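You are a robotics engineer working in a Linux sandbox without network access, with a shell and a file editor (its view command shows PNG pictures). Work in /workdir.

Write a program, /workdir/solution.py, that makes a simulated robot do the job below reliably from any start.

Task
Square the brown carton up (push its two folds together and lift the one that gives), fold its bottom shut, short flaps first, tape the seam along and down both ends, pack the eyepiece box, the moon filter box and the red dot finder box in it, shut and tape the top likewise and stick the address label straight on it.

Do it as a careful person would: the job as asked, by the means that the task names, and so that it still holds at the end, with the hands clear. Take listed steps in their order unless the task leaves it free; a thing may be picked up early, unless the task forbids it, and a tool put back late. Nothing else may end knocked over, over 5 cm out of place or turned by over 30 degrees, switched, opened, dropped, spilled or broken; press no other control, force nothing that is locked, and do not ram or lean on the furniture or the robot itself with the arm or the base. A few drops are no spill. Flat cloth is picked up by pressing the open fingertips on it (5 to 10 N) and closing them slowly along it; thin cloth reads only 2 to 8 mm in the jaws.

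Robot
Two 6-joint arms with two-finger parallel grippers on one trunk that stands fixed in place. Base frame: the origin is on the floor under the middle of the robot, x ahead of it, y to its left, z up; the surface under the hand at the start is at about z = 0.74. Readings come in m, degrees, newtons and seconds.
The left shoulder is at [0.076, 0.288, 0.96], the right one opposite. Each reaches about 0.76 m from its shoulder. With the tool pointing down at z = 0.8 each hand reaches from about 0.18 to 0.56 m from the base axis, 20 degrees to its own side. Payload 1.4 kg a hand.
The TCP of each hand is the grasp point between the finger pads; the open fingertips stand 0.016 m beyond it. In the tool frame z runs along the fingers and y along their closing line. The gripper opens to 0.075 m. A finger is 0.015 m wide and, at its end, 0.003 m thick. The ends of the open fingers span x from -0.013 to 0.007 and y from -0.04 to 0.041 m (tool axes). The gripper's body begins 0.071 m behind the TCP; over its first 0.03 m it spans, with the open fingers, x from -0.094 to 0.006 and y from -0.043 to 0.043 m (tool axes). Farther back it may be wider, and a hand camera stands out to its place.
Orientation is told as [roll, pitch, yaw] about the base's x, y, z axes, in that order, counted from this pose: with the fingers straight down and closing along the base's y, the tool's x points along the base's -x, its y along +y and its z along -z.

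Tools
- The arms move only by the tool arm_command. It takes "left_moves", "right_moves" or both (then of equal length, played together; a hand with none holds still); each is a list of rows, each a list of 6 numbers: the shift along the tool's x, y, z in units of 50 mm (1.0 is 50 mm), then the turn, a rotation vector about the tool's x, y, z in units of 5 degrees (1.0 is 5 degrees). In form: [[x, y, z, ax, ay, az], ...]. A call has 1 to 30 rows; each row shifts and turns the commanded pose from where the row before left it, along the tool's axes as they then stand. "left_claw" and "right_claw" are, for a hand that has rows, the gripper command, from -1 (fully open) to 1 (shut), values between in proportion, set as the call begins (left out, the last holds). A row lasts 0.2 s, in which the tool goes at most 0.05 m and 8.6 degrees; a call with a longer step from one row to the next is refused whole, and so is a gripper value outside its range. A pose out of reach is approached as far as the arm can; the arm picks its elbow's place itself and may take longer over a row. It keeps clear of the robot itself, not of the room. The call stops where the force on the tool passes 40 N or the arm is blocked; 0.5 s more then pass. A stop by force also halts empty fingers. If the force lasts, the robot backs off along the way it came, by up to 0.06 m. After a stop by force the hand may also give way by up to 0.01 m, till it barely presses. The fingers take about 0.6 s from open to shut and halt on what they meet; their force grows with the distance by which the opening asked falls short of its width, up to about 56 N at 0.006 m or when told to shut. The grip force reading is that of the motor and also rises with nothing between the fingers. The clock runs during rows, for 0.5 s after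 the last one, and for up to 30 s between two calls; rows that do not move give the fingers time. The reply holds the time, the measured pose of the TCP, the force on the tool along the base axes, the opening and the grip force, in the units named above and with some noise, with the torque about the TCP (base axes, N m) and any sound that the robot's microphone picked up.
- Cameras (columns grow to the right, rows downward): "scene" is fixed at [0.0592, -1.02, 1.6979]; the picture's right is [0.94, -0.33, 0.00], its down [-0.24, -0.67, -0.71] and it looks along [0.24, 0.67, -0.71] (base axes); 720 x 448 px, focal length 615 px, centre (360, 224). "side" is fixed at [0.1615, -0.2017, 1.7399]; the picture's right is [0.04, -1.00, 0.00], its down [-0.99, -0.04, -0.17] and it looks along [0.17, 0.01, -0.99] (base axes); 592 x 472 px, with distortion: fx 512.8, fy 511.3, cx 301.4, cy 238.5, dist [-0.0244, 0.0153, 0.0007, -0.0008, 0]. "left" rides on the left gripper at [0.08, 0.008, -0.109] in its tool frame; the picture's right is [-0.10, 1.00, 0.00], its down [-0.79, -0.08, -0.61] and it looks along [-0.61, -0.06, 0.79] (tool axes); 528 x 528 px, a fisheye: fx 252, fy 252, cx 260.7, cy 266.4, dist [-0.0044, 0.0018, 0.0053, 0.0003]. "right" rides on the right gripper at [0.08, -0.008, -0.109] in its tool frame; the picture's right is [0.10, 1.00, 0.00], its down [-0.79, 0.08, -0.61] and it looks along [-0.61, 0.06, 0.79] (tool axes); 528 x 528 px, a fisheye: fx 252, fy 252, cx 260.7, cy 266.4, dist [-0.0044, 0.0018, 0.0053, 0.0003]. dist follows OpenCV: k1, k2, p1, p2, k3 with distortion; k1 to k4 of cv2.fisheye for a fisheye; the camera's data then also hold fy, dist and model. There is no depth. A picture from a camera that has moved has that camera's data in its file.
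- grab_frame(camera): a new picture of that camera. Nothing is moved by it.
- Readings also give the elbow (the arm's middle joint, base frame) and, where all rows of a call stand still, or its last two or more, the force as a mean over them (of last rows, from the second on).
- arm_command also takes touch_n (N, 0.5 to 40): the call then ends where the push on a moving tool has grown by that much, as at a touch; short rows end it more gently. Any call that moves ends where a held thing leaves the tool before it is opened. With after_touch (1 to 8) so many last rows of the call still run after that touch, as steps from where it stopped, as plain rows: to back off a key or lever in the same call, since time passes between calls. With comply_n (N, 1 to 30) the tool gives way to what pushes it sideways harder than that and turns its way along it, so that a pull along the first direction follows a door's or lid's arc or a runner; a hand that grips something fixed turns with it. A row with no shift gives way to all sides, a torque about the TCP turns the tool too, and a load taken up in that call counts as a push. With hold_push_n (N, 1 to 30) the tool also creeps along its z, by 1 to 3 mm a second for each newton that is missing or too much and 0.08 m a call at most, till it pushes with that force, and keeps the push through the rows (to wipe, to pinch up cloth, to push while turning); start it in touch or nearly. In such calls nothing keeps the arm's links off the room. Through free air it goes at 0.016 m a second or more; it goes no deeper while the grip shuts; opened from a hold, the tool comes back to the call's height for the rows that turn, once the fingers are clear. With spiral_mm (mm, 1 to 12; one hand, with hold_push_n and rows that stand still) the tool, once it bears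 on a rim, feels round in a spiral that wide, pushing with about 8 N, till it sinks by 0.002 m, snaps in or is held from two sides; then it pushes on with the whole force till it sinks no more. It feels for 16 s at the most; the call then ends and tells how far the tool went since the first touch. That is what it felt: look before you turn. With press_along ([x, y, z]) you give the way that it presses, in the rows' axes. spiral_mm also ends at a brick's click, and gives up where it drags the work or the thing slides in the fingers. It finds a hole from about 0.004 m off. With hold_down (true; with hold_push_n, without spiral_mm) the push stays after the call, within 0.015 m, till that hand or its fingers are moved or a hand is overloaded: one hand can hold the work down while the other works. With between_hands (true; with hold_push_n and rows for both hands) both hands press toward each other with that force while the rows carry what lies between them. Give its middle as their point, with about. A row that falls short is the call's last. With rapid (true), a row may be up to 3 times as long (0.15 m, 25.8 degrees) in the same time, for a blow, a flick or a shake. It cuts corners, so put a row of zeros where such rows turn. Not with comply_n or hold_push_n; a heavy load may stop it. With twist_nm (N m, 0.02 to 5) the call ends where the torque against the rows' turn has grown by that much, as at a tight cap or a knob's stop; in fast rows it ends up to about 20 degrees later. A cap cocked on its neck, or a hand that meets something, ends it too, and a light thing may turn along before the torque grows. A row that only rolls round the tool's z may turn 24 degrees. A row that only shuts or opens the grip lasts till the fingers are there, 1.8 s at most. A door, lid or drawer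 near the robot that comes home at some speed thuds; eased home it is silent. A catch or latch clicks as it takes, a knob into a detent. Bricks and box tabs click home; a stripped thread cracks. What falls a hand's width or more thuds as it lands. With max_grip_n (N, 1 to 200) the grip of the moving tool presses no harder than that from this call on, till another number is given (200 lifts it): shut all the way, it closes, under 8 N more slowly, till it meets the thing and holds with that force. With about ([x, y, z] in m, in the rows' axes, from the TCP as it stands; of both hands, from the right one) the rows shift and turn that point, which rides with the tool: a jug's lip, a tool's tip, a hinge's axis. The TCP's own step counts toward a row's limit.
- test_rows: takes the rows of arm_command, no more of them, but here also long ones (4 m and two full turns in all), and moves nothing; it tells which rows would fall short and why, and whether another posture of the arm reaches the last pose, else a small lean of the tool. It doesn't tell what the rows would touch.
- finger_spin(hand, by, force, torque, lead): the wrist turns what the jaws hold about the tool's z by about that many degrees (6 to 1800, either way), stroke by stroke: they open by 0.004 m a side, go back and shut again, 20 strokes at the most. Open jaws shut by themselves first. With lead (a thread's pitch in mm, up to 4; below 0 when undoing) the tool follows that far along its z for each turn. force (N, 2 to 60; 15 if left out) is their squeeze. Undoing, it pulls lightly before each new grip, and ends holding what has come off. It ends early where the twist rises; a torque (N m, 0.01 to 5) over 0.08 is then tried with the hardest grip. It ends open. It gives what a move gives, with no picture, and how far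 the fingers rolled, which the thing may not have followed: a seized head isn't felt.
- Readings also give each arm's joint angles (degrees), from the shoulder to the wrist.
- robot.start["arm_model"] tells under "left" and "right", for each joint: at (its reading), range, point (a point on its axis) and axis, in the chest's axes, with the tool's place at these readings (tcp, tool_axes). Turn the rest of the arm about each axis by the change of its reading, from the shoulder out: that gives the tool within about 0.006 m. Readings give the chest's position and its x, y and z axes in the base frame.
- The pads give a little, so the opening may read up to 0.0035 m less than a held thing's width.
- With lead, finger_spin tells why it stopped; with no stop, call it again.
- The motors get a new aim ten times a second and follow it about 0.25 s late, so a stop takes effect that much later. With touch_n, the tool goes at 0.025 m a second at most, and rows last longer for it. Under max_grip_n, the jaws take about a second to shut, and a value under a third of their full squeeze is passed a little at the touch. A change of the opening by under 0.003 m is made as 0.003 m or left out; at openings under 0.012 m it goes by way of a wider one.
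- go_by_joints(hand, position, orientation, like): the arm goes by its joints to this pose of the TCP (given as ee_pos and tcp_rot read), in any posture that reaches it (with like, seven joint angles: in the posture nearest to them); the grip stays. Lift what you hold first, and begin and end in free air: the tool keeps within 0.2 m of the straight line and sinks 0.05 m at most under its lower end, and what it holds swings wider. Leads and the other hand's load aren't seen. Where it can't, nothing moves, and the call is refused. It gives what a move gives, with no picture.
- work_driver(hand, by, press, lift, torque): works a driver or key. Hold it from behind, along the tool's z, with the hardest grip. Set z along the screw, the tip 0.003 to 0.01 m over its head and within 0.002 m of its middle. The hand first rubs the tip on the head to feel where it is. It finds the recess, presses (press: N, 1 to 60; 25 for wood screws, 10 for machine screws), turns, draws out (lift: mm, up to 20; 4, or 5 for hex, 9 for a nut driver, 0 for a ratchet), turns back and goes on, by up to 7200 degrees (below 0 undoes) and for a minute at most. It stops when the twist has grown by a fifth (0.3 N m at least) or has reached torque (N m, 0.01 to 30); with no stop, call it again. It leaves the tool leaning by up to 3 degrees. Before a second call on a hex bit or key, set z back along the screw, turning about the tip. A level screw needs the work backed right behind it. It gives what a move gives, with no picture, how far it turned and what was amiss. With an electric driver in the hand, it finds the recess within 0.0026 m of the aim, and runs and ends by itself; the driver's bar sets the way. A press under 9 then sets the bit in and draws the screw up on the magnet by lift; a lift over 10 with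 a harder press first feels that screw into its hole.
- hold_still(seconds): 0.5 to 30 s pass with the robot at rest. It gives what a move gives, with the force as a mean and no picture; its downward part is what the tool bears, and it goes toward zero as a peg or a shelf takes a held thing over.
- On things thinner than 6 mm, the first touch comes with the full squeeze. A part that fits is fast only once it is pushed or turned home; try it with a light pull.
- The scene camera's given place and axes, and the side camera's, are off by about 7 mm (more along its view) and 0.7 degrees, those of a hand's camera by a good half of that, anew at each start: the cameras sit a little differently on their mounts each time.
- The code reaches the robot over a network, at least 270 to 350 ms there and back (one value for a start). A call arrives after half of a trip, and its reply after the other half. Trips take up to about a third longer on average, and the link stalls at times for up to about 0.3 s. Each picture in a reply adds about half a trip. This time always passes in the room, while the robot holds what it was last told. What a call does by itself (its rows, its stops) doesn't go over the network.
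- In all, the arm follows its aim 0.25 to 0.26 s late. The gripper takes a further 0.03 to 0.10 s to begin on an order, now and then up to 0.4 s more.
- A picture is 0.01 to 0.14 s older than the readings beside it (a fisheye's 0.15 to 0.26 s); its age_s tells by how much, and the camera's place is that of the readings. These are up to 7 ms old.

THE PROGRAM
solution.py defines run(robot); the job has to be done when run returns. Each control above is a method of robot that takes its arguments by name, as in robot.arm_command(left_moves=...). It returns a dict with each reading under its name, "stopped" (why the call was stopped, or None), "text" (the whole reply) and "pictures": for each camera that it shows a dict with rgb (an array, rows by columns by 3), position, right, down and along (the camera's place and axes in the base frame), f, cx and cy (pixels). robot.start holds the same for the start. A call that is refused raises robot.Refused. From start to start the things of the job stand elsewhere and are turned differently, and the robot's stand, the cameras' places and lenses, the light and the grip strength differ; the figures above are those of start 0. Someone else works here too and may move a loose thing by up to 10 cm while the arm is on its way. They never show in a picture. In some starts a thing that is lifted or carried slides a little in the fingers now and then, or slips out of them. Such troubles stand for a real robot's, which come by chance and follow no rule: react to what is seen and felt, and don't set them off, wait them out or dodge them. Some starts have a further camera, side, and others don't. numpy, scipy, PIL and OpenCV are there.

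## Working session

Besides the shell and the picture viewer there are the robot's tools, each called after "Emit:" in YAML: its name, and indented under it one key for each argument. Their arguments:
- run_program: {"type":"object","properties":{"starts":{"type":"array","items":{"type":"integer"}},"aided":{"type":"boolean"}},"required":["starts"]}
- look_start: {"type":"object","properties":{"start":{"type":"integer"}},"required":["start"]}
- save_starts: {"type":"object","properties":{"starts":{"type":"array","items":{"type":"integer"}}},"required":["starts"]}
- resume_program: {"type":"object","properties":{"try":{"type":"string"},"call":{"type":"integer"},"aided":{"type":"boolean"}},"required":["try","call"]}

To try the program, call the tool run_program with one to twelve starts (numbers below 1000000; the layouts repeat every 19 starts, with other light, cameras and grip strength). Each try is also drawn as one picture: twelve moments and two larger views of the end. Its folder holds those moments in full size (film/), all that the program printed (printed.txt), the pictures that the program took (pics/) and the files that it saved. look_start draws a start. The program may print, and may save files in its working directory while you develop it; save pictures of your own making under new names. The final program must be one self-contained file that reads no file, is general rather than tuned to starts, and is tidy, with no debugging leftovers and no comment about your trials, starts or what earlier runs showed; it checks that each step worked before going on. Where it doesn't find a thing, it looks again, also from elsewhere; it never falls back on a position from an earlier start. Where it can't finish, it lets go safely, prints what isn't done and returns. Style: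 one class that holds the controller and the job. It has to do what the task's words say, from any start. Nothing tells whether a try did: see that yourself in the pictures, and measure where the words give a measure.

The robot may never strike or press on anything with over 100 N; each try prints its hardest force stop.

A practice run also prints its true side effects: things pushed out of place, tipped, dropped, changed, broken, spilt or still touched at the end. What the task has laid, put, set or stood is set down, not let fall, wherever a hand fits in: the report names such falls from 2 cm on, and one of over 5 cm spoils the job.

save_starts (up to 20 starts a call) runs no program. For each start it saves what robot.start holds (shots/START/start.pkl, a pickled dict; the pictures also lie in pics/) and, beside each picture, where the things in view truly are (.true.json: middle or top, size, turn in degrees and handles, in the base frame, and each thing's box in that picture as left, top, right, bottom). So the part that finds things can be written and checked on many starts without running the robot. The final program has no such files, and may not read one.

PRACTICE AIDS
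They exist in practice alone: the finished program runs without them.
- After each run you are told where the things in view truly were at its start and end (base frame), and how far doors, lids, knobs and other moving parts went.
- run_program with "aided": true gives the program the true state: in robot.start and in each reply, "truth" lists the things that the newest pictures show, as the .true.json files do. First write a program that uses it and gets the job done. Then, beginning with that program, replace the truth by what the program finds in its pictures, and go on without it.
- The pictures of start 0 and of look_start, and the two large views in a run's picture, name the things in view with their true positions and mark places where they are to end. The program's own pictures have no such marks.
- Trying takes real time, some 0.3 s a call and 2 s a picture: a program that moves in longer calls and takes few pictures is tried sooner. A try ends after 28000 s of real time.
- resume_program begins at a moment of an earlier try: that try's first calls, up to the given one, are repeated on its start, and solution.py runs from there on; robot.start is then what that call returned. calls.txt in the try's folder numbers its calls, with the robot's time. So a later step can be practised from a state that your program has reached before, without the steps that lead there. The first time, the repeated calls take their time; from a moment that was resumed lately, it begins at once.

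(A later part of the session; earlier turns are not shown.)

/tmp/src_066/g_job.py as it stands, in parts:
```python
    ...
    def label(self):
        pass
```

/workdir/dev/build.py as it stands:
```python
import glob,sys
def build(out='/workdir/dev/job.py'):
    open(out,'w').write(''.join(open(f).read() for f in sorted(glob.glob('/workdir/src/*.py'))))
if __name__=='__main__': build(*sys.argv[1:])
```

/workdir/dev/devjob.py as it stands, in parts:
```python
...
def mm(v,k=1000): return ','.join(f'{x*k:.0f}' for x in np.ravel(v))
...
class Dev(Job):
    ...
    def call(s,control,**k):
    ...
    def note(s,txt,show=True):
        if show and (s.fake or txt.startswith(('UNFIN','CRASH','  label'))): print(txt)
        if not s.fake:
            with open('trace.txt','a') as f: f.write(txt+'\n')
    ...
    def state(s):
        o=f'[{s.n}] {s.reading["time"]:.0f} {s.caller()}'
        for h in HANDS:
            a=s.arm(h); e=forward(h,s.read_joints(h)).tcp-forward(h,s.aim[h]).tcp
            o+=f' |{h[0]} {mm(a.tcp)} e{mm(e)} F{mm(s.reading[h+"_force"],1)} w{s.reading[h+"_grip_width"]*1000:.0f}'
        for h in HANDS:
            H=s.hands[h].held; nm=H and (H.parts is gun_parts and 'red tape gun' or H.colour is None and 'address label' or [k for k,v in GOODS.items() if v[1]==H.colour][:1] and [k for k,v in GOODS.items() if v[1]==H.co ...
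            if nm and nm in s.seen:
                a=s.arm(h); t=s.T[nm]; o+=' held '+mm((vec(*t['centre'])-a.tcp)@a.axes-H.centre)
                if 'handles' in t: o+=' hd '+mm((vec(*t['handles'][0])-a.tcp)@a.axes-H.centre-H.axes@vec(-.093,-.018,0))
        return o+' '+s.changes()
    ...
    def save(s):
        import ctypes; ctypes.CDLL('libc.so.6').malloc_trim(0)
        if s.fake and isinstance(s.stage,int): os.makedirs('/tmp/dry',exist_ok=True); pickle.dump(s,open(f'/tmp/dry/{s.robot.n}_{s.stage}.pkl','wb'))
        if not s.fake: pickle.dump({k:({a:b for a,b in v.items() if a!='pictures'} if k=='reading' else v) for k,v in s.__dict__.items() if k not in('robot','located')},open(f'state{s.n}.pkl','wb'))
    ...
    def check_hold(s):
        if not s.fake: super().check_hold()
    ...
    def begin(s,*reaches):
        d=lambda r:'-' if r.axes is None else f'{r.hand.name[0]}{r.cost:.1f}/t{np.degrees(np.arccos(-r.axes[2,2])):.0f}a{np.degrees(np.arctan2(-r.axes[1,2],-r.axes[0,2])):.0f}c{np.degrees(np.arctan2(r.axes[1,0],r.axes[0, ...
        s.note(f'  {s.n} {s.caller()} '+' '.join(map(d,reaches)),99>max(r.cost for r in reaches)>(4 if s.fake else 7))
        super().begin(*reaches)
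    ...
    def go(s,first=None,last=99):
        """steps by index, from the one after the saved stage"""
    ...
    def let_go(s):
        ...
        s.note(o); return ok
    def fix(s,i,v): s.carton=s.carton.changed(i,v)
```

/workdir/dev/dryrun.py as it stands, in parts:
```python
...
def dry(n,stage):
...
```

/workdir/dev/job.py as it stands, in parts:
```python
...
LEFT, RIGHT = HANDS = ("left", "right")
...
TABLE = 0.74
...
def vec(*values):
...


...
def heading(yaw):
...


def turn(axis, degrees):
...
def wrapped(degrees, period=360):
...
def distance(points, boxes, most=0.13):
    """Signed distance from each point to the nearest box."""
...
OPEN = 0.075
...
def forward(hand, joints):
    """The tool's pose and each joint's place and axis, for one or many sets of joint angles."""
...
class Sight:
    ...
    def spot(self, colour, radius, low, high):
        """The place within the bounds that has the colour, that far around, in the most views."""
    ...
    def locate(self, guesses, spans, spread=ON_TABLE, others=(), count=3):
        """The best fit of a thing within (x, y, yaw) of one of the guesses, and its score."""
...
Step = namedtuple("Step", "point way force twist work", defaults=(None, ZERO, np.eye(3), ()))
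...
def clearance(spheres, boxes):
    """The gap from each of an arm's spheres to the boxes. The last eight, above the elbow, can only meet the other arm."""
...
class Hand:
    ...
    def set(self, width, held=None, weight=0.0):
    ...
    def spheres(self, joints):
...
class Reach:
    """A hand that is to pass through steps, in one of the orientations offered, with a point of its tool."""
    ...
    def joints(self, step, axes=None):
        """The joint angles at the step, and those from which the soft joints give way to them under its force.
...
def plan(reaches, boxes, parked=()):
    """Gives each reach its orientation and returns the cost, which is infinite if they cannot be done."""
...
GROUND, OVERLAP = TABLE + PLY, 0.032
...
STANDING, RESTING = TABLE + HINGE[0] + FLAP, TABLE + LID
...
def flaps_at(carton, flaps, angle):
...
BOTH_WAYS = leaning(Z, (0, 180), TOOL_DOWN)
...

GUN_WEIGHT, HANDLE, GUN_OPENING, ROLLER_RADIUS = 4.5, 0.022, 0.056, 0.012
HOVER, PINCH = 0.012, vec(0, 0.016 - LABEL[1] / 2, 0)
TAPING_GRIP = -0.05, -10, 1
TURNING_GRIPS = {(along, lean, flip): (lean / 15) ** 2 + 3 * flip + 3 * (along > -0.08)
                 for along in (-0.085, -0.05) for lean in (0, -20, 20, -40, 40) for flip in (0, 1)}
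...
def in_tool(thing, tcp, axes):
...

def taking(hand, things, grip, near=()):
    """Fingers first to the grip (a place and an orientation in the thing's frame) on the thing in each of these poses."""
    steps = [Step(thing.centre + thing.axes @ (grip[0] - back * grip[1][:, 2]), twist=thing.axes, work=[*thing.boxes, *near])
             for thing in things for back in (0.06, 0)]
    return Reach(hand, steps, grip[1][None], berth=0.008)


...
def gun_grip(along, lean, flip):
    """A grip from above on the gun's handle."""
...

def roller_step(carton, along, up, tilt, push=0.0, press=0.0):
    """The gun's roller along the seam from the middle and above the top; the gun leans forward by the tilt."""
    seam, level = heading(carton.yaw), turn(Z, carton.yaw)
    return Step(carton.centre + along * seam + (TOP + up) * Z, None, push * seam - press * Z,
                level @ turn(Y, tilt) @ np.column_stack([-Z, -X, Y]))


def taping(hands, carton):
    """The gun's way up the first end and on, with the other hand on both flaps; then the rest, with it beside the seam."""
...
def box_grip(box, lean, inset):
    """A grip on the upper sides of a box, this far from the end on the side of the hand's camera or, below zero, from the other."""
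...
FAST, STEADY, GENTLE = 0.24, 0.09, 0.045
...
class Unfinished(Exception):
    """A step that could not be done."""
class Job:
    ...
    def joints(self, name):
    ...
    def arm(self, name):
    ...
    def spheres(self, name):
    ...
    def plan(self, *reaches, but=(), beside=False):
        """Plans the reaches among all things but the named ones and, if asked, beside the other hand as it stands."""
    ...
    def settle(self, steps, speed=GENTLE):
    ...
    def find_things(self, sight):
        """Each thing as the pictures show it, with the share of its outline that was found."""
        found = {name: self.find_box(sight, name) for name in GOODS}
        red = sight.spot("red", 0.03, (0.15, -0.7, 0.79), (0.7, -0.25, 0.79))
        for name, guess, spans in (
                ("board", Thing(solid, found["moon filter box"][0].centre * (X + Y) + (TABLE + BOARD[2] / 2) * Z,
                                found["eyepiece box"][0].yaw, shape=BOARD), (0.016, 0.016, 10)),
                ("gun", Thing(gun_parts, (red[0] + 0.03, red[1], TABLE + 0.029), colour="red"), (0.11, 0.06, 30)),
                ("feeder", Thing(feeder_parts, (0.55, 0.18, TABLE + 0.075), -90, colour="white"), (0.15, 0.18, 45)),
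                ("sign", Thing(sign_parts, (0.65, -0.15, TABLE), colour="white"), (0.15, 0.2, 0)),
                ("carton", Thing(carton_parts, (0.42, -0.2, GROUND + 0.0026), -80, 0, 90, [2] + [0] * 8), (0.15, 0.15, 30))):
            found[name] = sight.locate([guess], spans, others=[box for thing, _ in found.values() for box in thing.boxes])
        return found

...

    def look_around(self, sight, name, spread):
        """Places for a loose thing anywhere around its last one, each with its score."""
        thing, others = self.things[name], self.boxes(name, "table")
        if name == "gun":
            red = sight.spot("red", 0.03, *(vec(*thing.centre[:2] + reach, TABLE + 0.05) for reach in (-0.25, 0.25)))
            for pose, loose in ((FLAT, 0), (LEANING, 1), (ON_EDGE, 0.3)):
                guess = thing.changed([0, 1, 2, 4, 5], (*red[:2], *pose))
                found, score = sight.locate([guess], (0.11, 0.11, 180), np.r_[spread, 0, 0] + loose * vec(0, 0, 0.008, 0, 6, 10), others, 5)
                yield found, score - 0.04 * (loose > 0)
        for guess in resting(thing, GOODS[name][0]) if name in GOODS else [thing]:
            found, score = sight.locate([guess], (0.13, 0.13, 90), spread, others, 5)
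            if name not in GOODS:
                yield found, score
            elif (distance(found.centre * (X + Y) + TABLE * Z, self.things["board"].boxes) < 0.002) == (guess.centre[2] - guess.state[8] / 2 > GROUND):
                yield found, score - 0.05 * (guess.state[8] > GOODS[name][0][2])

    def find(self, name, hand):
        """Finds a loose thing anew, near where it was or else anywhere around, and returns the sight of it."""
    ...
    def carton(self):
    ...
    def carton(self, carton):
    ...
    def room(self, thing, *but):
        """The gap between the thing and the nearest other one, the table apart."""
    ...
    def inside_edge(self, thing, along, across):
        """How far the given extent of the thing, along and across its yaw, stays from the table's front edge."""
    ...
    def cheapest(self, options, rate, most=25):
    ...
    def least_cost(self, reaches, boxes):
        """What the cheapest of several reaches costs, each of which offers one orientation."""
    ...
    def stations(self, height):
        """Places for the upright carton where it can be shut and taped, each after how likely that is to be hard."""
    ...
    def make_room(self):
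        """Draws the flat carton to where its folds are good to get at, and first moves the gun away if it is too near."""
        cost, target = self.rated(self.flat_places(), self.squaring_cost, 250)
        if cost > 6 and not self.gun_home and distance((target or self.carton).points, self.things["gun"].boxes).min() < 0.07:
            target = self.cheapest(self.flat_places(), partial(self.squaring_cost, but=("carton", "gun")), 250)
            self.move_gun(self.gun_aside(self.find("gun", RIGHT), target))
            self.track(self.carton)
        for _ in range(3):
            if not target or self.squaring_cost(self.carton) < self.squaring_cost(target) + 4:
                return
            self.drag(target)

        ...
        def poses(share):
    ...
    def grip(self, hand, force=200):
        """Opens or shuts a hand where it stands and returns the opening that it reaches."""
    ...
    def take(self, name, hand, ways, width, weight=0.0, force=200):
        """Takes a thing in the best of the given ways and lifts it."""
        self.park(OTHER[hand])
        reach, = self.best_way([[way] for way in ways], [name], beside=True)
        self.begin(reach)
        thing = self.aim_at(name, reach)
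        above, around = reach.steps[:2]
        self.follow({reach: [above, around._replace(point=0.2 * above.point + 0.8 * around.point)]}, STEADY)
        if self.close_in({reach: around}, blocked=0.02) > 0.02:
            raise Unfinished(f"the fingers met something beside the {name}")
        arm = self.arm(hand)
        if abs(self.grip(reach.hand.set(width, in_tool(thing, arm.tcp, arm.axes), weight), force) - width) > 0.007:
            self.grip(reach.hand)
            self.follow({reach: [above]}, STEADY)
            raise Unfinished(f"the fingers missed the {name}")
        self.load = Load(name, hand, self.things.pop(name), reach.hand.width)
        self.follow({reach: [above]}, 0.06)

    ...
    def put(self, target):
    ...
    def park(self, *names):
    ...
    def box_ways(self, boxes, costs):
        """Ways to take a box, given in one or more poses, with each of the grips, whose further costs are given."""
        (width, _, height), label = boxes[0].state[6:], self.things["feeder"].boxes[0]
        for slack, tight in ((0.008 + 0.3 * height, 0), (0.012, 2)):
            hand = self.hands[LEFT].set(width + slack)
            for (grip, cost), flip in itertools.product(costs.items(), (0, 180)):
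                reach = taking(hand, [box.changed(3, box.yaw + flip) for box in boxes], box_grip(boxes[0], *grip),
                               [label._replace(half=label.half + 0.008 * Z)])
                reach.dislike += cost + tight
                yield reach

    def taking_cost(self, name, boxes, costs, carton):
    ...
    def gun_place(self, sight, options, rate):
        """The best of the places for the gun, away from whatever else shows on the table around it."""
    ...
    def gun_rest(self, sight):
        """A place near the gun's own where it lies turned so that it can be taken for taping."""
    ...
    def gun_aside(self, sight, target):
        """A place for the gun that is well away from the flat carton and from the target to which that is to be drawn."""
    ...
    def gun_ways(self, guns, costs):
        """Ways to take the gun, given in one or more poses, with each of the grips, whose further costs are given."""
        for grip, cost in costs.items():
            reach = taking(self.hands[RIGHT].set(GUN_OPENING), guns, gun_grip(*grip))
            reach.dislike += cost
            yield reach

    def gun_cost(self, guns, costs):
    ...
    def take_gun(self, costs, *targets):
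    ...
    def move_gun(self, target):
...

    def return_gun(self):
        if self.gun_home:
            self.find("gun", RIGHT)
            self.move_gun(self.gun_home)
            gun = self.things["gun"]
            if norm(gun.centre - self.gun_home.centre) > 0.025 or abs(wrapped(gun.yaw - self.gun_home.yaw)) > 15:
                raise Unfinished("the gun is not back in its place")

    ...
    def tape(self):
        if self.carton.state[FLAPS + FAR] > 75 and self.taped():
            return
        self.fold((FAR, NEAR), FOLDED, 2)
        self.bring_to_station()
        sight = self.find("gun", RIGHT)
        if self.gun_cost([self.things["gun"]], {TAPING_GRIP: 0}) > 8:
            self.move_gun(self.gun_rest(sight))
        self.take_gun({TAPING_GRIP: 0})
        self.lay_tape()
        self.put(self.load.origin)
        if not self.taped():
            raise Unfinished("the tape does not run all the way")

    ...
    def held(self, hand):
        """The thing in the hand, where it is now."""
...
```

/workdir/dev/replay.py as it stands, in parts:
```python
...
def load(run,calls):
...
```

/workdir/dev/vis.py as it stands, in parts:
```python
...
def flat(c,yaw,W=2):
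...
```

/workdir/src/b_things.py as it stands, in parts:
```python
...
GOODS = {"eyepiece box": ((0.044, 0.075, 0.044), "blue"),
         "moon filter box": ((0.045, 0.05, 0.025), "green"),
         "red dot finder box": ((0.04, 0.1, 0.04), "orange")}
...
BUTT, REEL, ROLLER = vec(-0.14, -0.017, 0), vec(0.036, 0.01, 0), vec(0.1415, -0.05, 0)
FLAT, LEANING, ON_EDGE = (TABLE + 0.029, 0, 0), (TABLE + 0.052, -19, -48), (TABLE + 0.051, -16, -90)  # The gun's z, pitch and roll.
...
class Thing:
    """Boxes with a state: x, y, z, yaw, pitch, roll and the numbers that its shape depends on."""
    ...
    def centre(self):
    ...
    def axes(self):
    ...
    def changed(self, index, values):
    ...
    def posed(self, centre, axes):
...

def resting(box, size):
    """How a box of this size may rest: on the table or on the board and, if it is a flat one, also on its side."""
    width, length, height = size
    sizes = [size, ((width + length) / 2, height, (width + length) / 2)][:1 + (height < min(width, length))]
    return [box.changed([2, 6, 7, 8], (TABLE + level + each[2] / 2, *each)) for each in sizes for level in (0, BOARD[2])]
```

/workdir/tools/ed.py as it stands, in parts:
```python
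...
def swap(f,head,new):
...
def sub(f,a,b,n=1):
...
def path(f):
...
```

```bash
cd /workdir && python - <<'E'
import sys; sys.path.insert(0,'tools')
from ed import *
swap('f','def look_around','''    def look_around(self, sight, name, spread):
        """Places for a loose thing anywhere around its last one, each with its score."""
        thing, others = self.things[name], self.boxes(name, "table")
        if name in GOODS:
            for guess in resting(thing, GOODS[name][0]):
                found, score = sight.locate([guess], (0.13, 0.13, 90), spread, others, 5)
                on_board = distance(found.centre * (X + Y) + TABLE * Z, self.things["board"].boxes) < 0.002
                if on_board == (guess.centre[2] - guess.state[8] / 2 > GROUND):
                    yield found, score - 0.05 * (guess.state[8] > GOODS[name][0][2])
            return
        yield sight.locate([thing], (0.13, 0.13, 90), spread, others, 5)
        if name == "gun":
            red = sight.spot("red", 0.03, *(vec(*thing.centre[:2] + reach, TABLE + 0.05) for reach in (-0.25, 0.25)))
            for pose, loose in ((FLAT, 0), (LEANING, 1), (ON_EDGE, 0.3)):
                yield sight.locate([gun_at(*red[:2], 0, pose)], (0.11, 0.11, 180), (0.01, 0.01, 0.008 * loose, 5, 6 * loose, 10 * loose), others, 5)
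''')
sub('f','''Thing(gun_parts, (red[0] + 0.03, red[1], TABLE + 0.029), colour="red")''','''gun_at(red[0] + 0.03, red[1], 0)''')
sub('b','''def resting(box, size):''','''def gun_at(x, y, yaw, pose=FLAT):
    return Thing(gun_parts, (x, y, pose[0]), yaw, *pose[1:], colour="red")


def resting(box, size):''')
sub('e','''def taking(hand, things, grip, near=()):''','''def squared(held):
    """A thing in the tool's frame, once the jaws have turned its faces square to themselves."""
    normal = held.axes[:, abs(held.axes[1]).argmax()]
    twist = Rotation.align_vectors([np.sign(normal[1]) * Y], [normal])[0].as_matrix()
    return held.posed(twist @ held.centre, twist @ held.axes)


def taking(hand, things, grip, near=()):''')
sub('e','''def roller_step(''','''def awkward_grips(gun):
    """Grips on a fallen gun, each after what it costs and with the pose in which the jaws are square to it.

    On edge it is taken across its reel. Otherwise the jaws may come askew on its handle, which they then roll."""
    handle = gun.centre + BUTT[1] * gun.axes[:, 1]
    for lean, flip in itertools.product(range(-45, 46, 15), (0, 1)):
        if gun.state[5] < -70:
            yield (lean / 25) ** 2, gun, (REEL - 0.022 * Y, turn(X, 90) @ turn(Y, lean) @ BOTH_WAYS[flip])
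            continue
        for along, roll in itertools.product((-0.085, -0.05), (0, -14, 14, -28, 28)):
            twist = turn(gun.axes[:, 0], roll)
            yield (lean / 25) ** 2 + (roll / 9) ** 2, gun.posed(handle + twist @ (gun.centre - handle), twist @ gun.axes), gun_grip(along, lean, flip)


def roller_step(''')
sub('e','''GUN_WEIGHT, HANDLE, GUN_OPENING, ROLLER_RADIUS = 4.5, 0.022, 0.056, 0.012''','''GUN_WEIGHT, HANDLE, ACROSS_REEL, GUN_OPENING, ROLLER_RADIUS = 4.5, 0.022, 0.055, 0.056, 0.012''')
sub('g','''in_tool(thing, arm.tcp, arm.axes), weight), force)''','''squared(in_tool(thing, arm.tcp, arm.axes)), weight), force)''')
sub('g','''    def return_gun(self):
        if self.gun_home:
            self.find("gun", RIGHT)
''','''    def salvage_gun(self, sight):
        """Carries the fallen gun to where it is good to take. One on edge is set down leaning, so that it settles flat."""
        gun, boxes = self.things["gun"], self.boxes("gun")
        width, pose = (ACROSS_REEL, LEANING) if gun.state[5] < -70 else (HANDLE, FLAT)
        hand = self.hands[RIGHT].set(min(width + GUN_OPENING - HANDLE, OPEN))
        grips = [(cost, start, grip) for cost, start, grip in awkward_grips(gun) if plan([taking(hand, [start], grip)], boxes) < 12]

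        def ways(there):
            return [taking(hand, [start, there], grip, dislike=cost) for cost, start, grip in grips]

        options = []
        for x, y, yaw in itertools.product(np.arange(0.37, 0.53, 0.03), np.arange(-0.52, -0.36, 0.03), range(-130, 230, 20)):
            there = gun_at(x, y, yaw, pose)
            if self.inside_edge(there, 0, 0) > 0.08 and (room := self.room(there, "gun")) > 0.03:
                options.append(((max(0.1 - room, 0) / 0.03) ** 2 + (np.hypot(x - 0.44, y + 0.46) / 0.05) ** 2 + abs(yaw - 50) / 15, there))
        there = self.gun_place(sight, options, lambda there: self.least_cost(ways(there), boxes))
        self.take("gun", RIGHT, ways(there), width, GUN_WEIGHT)
        self.put(there)
        self.things["gun"] = gun_at(*there.centre[:2] - 0.05 * heading(there.yaw + 90)[:2] * (pose != FLAT), there.yaw)

    def find_gun(self):
        """Finds the gun, sees to it that it lies flat and is good to take, and returns the sight of it."""
        for _ in range(4):
            sight, gun = self.find("gun", RIGHT), self.things["gun"]
            if gun.state[5] > -15 and abs(wrapped(gun.yaw - 35)) < 80 and self.gun_cost([gun], TURNING_GRIPS) < 15:
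                return sight
            self.gun_home = self.gun_home or gun
            self.salvage_gun(sight)
        raise Unfinished("the gun could not be laid ready")

    def return_gun(self):
        if self.gun_home:
            self.find_gun()
''')
sub('g','''        sight = self.find("gun", RIGHT)
        if self.gun_cost([self''','''        sight = self.find_gun()
        if self.gun_cost([self''')
sub('g','''self.gun_aside(self.find("gun", RIGHT), target)''','''self.gun_aside(self.find_gun(), target)''')
swap('e','def taking','''def taking(hand, things, grip, near=(), dislike=0):
    """Fingers first to the grip (a place and an orientation in the thing's frame) on the thing in each of these poses."""
    steps = [Step(thing.centre + thing.axes @ (grip[0] - back * grip[1][:, 2]), twist=thing.axes, work=[*thing.boxes, *near])
             for thing in things for back in (0.06, 0)]
    return Reach(hand, steps, grip[1][None], dislike, berth=0.008)
''')
sub('g','''                reach = taking(hand, [box.changed(3, box.yaw + flip) for box in boxes], box_grip(boxes[0], *grip),
                               [label._replace(half=label.half + 0.008 * Z)])
                reach.dislike += cost + tight
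                yield reach
''','''                yield taking(hand, [box.changed(3, box.yaw + flip) for box in boxes], box_grip(boxes[0], *grip),
                             [label._replace(half=label.half + 0.008 * Z)], cost + tight)
''')
sub('g','''        for grip, cost in costs.items():
            reach = taking(self.hands[RIGHT].set(GUN_OPENING), guns, gun_grip(*grip))
            reach.dislike += cost
            yield reach
''','''        return [taking(self.hands[RIGHT].set(GUN_OPENING), guns, gun_grip(*grip), dislike=cost) for grip, cost in costs.items()]
''')
E
python dev/build.py; grep -n "def swap" -A22 tools/ed.py | head -40; cat dev/fake.py | head -50
```

```text
3:def swap(f,head,new):
4-    p=path(f); L=open(p).read().split('\n')
5-    idx=[i for i,l in enumerate(L) if l.strip().startswith(head+'(') or l.strip().startswith(head+':')]; assert len(idx)==1,(head,idx)
6-    i=idx[0]; ind=len(L[i])-len(L[i].lstrip()); j=i+1
7-    while j<len(L) and (not L[j].strip() or len(L[j])-len(L[j].lstrip())>ind): j+=1
8-    while not L[j-1].strip(): j-=1
9-    while L[i-1].strip().startswith('@'): i-=1
10-    if not new.strip():
11-        while j<len(L) and not L[j].strip(): j+=1
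12-    L[i:j]=new.strip('\n').split('\n') if new.strip() else []
13-    open(p,'w').write('\n'.join(L))
14-def sub(f,a,b,n=1):
15-    p=path(f); s=open(p).read(); assert s.count(a)>=1 and (n!=1 or s.count(a)==1),(a,s.count(a)); open(p,'w').write(s.replace(a,b))
16-def add(f,new): open(path(f),'a').write(new)
17-def path(f):
18-    import glob
19-    return '/workdir/'+f if '/' in f else glob.glob('/workdir/src/'+f+'*')[0]
"""Kinematic stand-in for the robot."""
import sys,pickle,glob,json; sys.path.insert(0,'/workdir/dev')
from job import *
class Fake:
    class Refused(Exception): pass
    def __init__(s,n):
        s.n=n; s.start=pickle.load(open(f'/workdir/shots/{n%19}/start.pkl','rb')); s.pics=s.start['pictures']; s.r=dict(s.start); s.rows=0; s.calls=0
        s.P={h:(vec(*s.r[h+'_ee_pos']),Rotation.from_euler('xyz',s.r[h+'_tcp_rot'],degrees=True).as_matrix()@TOOL_DOWN) for h in HANDS}
    def rep(s):
        r=dict(s.r); r['pictures']={}; r['stopped']=None; r['text']=''; r['heard']='rip'
        for h,(p,R) in s.P.items(): r[h+'_ee_pos']=list(p); r[h+'_tcp_rot']=list(Rotation.from_matrix(R@TOOL_DOWN).as_euler('xyz',degrees=True))
        return r
    def arm_command(s,**k):
        for h in HANDS:
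            rows=k.get(h+'_moves',[]); assert len(rows)<=30
            for row in rows:
                p,R=s.P[h]; row=np.array(row); m=3 if k.get('rapid') else 1; assert norm(row[:3])<=1.0001*m and norm(row[3:])*5<=8.6*m,row
                s.P[h]=(p+R@row[:3]*.05,R@Rotation.from_rotvec(np.radians(row[3:]*5)).as_matrix())
            if h+'_claw' in k: assert -1<=k[h+'_claw']<=1; s.r[h+'_grip_width']=(1-k[h+'_claw'])*OPEN/2
        s.r['time']+=0.85+0.2*max(len(k.get(h+'_moves',[])) for h in s.P); s.calls+=1
        return s.rep()
    def hold_still(s,seconds): s.r['time']+=seconds; return s.rep()
    def grab_frame(s,camera): s.r['time']+=.5; r=s.rep(); r['pictures']={camera:s.pics[camera]}; return r
```

```bash
cd /workdir && cat > dev/dropper.py <<'E'
import sys; sys.path.insert(0,'/workdir/dev')
from devjob import *
def hang(j,k):
    j.park(LEFT)
    sight=j.find_gun()
    if j.gun_cost([j.things["gun"]], {TAPING_GRIP: 0}) > 8: j.move_gun(j.gun_rest(sight))
    j.take_gun({TAPING_GRIP: 0})
    print('taken',k,j.n,round(j.reading['time']))
    if k is None: j.put(j.load.origin); return
    gun=taping(j.hands,j.carton)[0][0]; j.plan(gun,but=['carton']); j.begin(gun)
    if k%2: j.settle({gun:gun.steps[1]},STEADY)
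    j.drop()
def run(robot):
    j=Dev(robot); j.go(0,0)
    j.carton=flaps_at(j.cheapest(j.stations(STANDING),lambda _:0),range(4),90)
    for k in (0,1,2,None):
        for attempt in range(3):
            try: hang(j,k); break
            except Unfinished as t:
                print(k,j.n,t,j.T['red tape gun']['centre'],j.T['red tape gun']['yaw'],j.T['red tape gun'].get('tilt'))
                with contextlib.suppress(Unfinished): j.let_go()
                if 'slipped' in str(t) and j.__dict__.pop('dropped',0): break
        else: return
    j.return_gun(); j.park(*HANDS); print('all done',j.n,round(time.process_time()-j.t0))
E
python - <<'E'
import sys; sys.path.insert(0,'/workdir/tools')
from ed import *
sub('dev/devjob.py','''    def fix(s,i,v)''','''    def drop(s):
        s.note('DROP'); s.dropped=1
        s.call('arm_command',right_moves=[[0]*6]*3,right_claw=1-2*.028/OPEN); s.call('arm_command',right_moves=[[0]*6]*4,right_claw=1); s.check_hold()
    def salvage_gun(s,sight):
        g=s.things['gun']; t=time.process_time(); s.note(f'UNFIN salvage {s.n} {mm(g.centre)} {mm(g.state[3:6],1)}'); s.save(); super().salvage_gun(sight); g=s.things['gun']
        s.note(f'UNFIN   to {s.n} {mm(g.centre)} {mm(g.state[3:6],1)} cpu {time.process_time()-t:.0f}')
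    def fix(s,i,v)''')
E
cat > /tmp/sv.py <<'E'
import sys; sys.path.insert(0,'/workdir/dev')
from dryrun import *
for n in (2,7,14):
  for pose in ((.6,-.536,142,ON_EDGE),(.559,-.371,110,ON_EDGE),(.57,-.372,129,FLAT),(.6,-.53,130,FLAT),(.64,-.42,87,LEANING)):
    j=dry(n,4); j.gun_home=j.things['gun']; dx=j.things['sign'].centre[0]-.694; j.things['gun']=gun_at(pose[0]+dx,*pose[1:]); print('L',n,pose[:3],end=' ')
    try:
        s=j.find_gun(); 
        if j.gun_cost([j.things["gun"]], {TAPING_GRIP: 0}) > 8: j.move_gun(j.gun_rest(s))
        print('ok',mm(j.things['gun'].state[:4]*(1,1,1,.001)))
    except Unfinished as t: print(t)
E
time python /tmp/sv.py 2>&1 | sed -E 's/UNFIN//' | tr '\n' ' ' | sed 's/L /\n/g; s/  */ /g'
```

```text
2 (0.6, -0.536, 142) salvage 132 496,-536,791 142,-16,-90 133 take r7.7/t90a-60c30 to 151 439,-411,769 170,0,0 cpu 1 salvage 154 439,-411,769 170,0,0 to 173 430,-490,769 50,0,0 cpu 1 ok 430,-490,769,50 
2 (0.559, -0.371, 110) salvage 157 455,-371,791 110,-16,-90 158 take r7.2/t90a-90c-0 to 176 409,-479,769 10,0,0 cpu 1 ok 409,-431,769,75 
2 (0.57, -0.372, 129) salvage 160 466,-372,769 129,0,0 no free way was found for the hands 
2 (0.6, -0.53, 130) salvage 163 496,-530,769 130,0,0 to 182 430,-490,769 50,0,0 cpu 1 ok 430,-490,769,50 
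2 (0.64, -0.42, 87) salvage 166 536,-420,792 87,-19,-48 to 184 430,-490,769 50,0,0 cpu 1 ok 430,-490,769,50 
7 (0.6, -0.536, 142) salvage 134 663,-536,791 142,-16,-90 there is no place where the hands can get at the work 
7 (0.559, -0.371, 110) salvage 137 622,-371,791 110,-16,-90 there is no place where the hands can get at the work 
7 (0.57, -0.372, 129) salvage 140 633,-372,769 129,0,0 141 take r6.0/t30a-0c-0 no free way was found for the hands 
7 (0.6, -0.53, 130) salvage 143 663,-530,769 130,0,0 there is no place where the hands can get at the work 
7 (0.64, -0.42, 87) salvage 146 703,-420,792 87,-19,-48 to 163 460,-460,769 50,0,0 cpu 1 ok 460,-460,769,50 
14 (0.6, -0.536, 142) salvage 134 446,-536,791 142,-16,-90 to 151 439,-411,769 170,0,0 cpu 1 salvage 154 439,-411,769 170,0,0 to 172 400,-490,769 30,0,0 cpu 1 ok 400,-490,769,30 
14 (0.559, -0.371, 110) salvage 157 405,-371,791 110,-16,-90 158 take r5.9/t90a-105c-15 to 174 409,-509,769 10,0,0 cpu 1 ok 389,-431,769,75 
14 (0.57, -0.372, 129) salvage 160 416,-372,769 129,0,0 no free way was found for the hands 
14 (0.6, -0.53, 130) salvage 163 446,-530,769 130,0,0 to 179 370,-490,769 50,0,0 cpu 1 ok 370,-490,769,50 
14 (0.64, -0.42, 87) salvage 166 486,-420,792 87,-19,-48 to 185 430,-520,769 50,0,0 cpu 1 ok 430,-520,769,50 
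real	0m14.509s
user	0m14.522s
sys	0m0.137s
```

```bash
cd /workdir && python - <<'E'
import sys; sys.path.insert(0,'tools')
from ed import *
swap('e','def awkward_grips','''def awkward_grips(gun):
    """Grips on a fallen gun, each after what it costs and with the pose in which the jaws are square to it.

    On edge it is taken across its reel, else by its handle. Jaws that come askew roll it as they shut."""
    for lean, flip, roll in itertools.product(range(-60, 61, 15), (0, 1), (0, -14, 14, -28, 28)):
        grips = [gun_grip(along, lean, flip) for along in (-0.085, -0.05)]
        if gun.state[5] < -70:
            grips = [(REEL - 0.022 * Y, turn(X, 90) @ grips[0][1])] * (abs(roll) < 20)
        for grip in grips:
            place, twist = gun.centre + gun.axes @ grip[0], turn(gun.axes[:, 0], roll)
            yield (lean / 25) ** 2 + (roll / 9) ** 2, gun.posed(place + twist @ (gun.centre - place), twist @ gun.axes), grip
''')
E
python dev/build.py; cat > /tmp/sv2.py <<'E'
import sys; sys.path.insert(0,'/workdir/dev')
from dryrun import *
import traceback
j=dry(2,4); j.gun_home=j.things['gun']; j.things['gun']=gun_at(.466,-.372,129); print(j.carton.state[:4], j.things['sign'].centre)
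R=Job.routes
def spy(s,goals):
    try: return R(s,goals)
    except Unfinished:
        print('from',np.degrees(s.joints(RIGHT)),'to',{k:np.degrees(v) for k,v in goals.items()},s.load and s.load.name)
        for q in (s.joints(RIGHT),goals[RIGHT]):
            sp=s.hands[RIGHT].spheres(q); print({k:round(clearance(sp,t.boxes).min(),3) for k,t in s.things.items()},forward(RIGHT,q).tcp)
        raise
Job.routes=spy
try: j.find_gun()
except Unfinished: traceback.print_exc()
E
python /tmp/sv2.py 2>&1 | tail -22
```

```text
    super().begin(*reaches)
    ~~~~~~~~~~~~~^^^^^^^^^^
  File "/workdir/dev/job.py", line 1498, in begin
    self.approach(reaches)
    ~~~~~~~~~~~~~^^^^^^^^^
  File "/workdir/dev/job.py", line 1493, in approach
    self.travel({reach.hand.name: reach.joints(reach.steps[0])[0] for reach in reaches}, rest)
    ~~~~~~~~~~~^^^^^^^^^^^^^^^^^^^^^^^^^^^^^^^^^^^^^^^^^^^^^^^^^^^^^^^^^^^^^^^^^^^^^^^^^^^^^^^
  File "/workdir/dev/job.py", line 1471, in travel
    if all(self.move({name: path[1:] for name, path in paths.items()}, rest=rest) for paths in self.routes(goals)):
                                                                                               ~~~~~~~~~~~^^^^^^^
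  File "/tmp/sv2.py", line 7, in spy
    try: return R(s,goals)
                ~^^^^^^^^^
  File "/workdir/dev/job.py", line 1467, in routes
    raise Unfinished("no free way was found for the hands")
job.Unfinished: no free way was found for the hands
[  0.38   -0.135   0.866 129.   ] [ 0.59 -0.1   0.74]
UNFIN salvage 169 466,-372,769 129,0,0
from [-15.837  57.956  48.536  73.29   88.659  35.184] to {'right': array([-39.913,  40.894,  85.346,  53.76 ,  89.983,  90.087])} gun
{'table': np.float64(0.08), 'wall': np.float64(0.08), 'red dot finder box': np.float64(0.08), 'eyepiece box': np.float64(0.08), 'moon filter box': np.float64(0.08), 'board': np.float64(0.08), 'feeder': np.float64(0.08), 'carton': np.float64(-0.001), 'sign': np.float64(0.08)} [ 0.511 -0.398  0.848]
{'table': np.float64(0.06), 'wall': np.float64(0.08), 'red dot finder box': np.float64(0.08), 'eyepiece box': np.float64(0.08), 'moon filter box': np.float64(0.08), 'board': np.float64(0.08), 'feeder': np.float64(0.08), 'carton': np.float64(0.08), 'sign': np.float64(0.08)} [ 0.415 -0.539  0.823]
```

```bash
cd /workdir && cp dev/dropper.py solution.py
```

```text
(no output)
```

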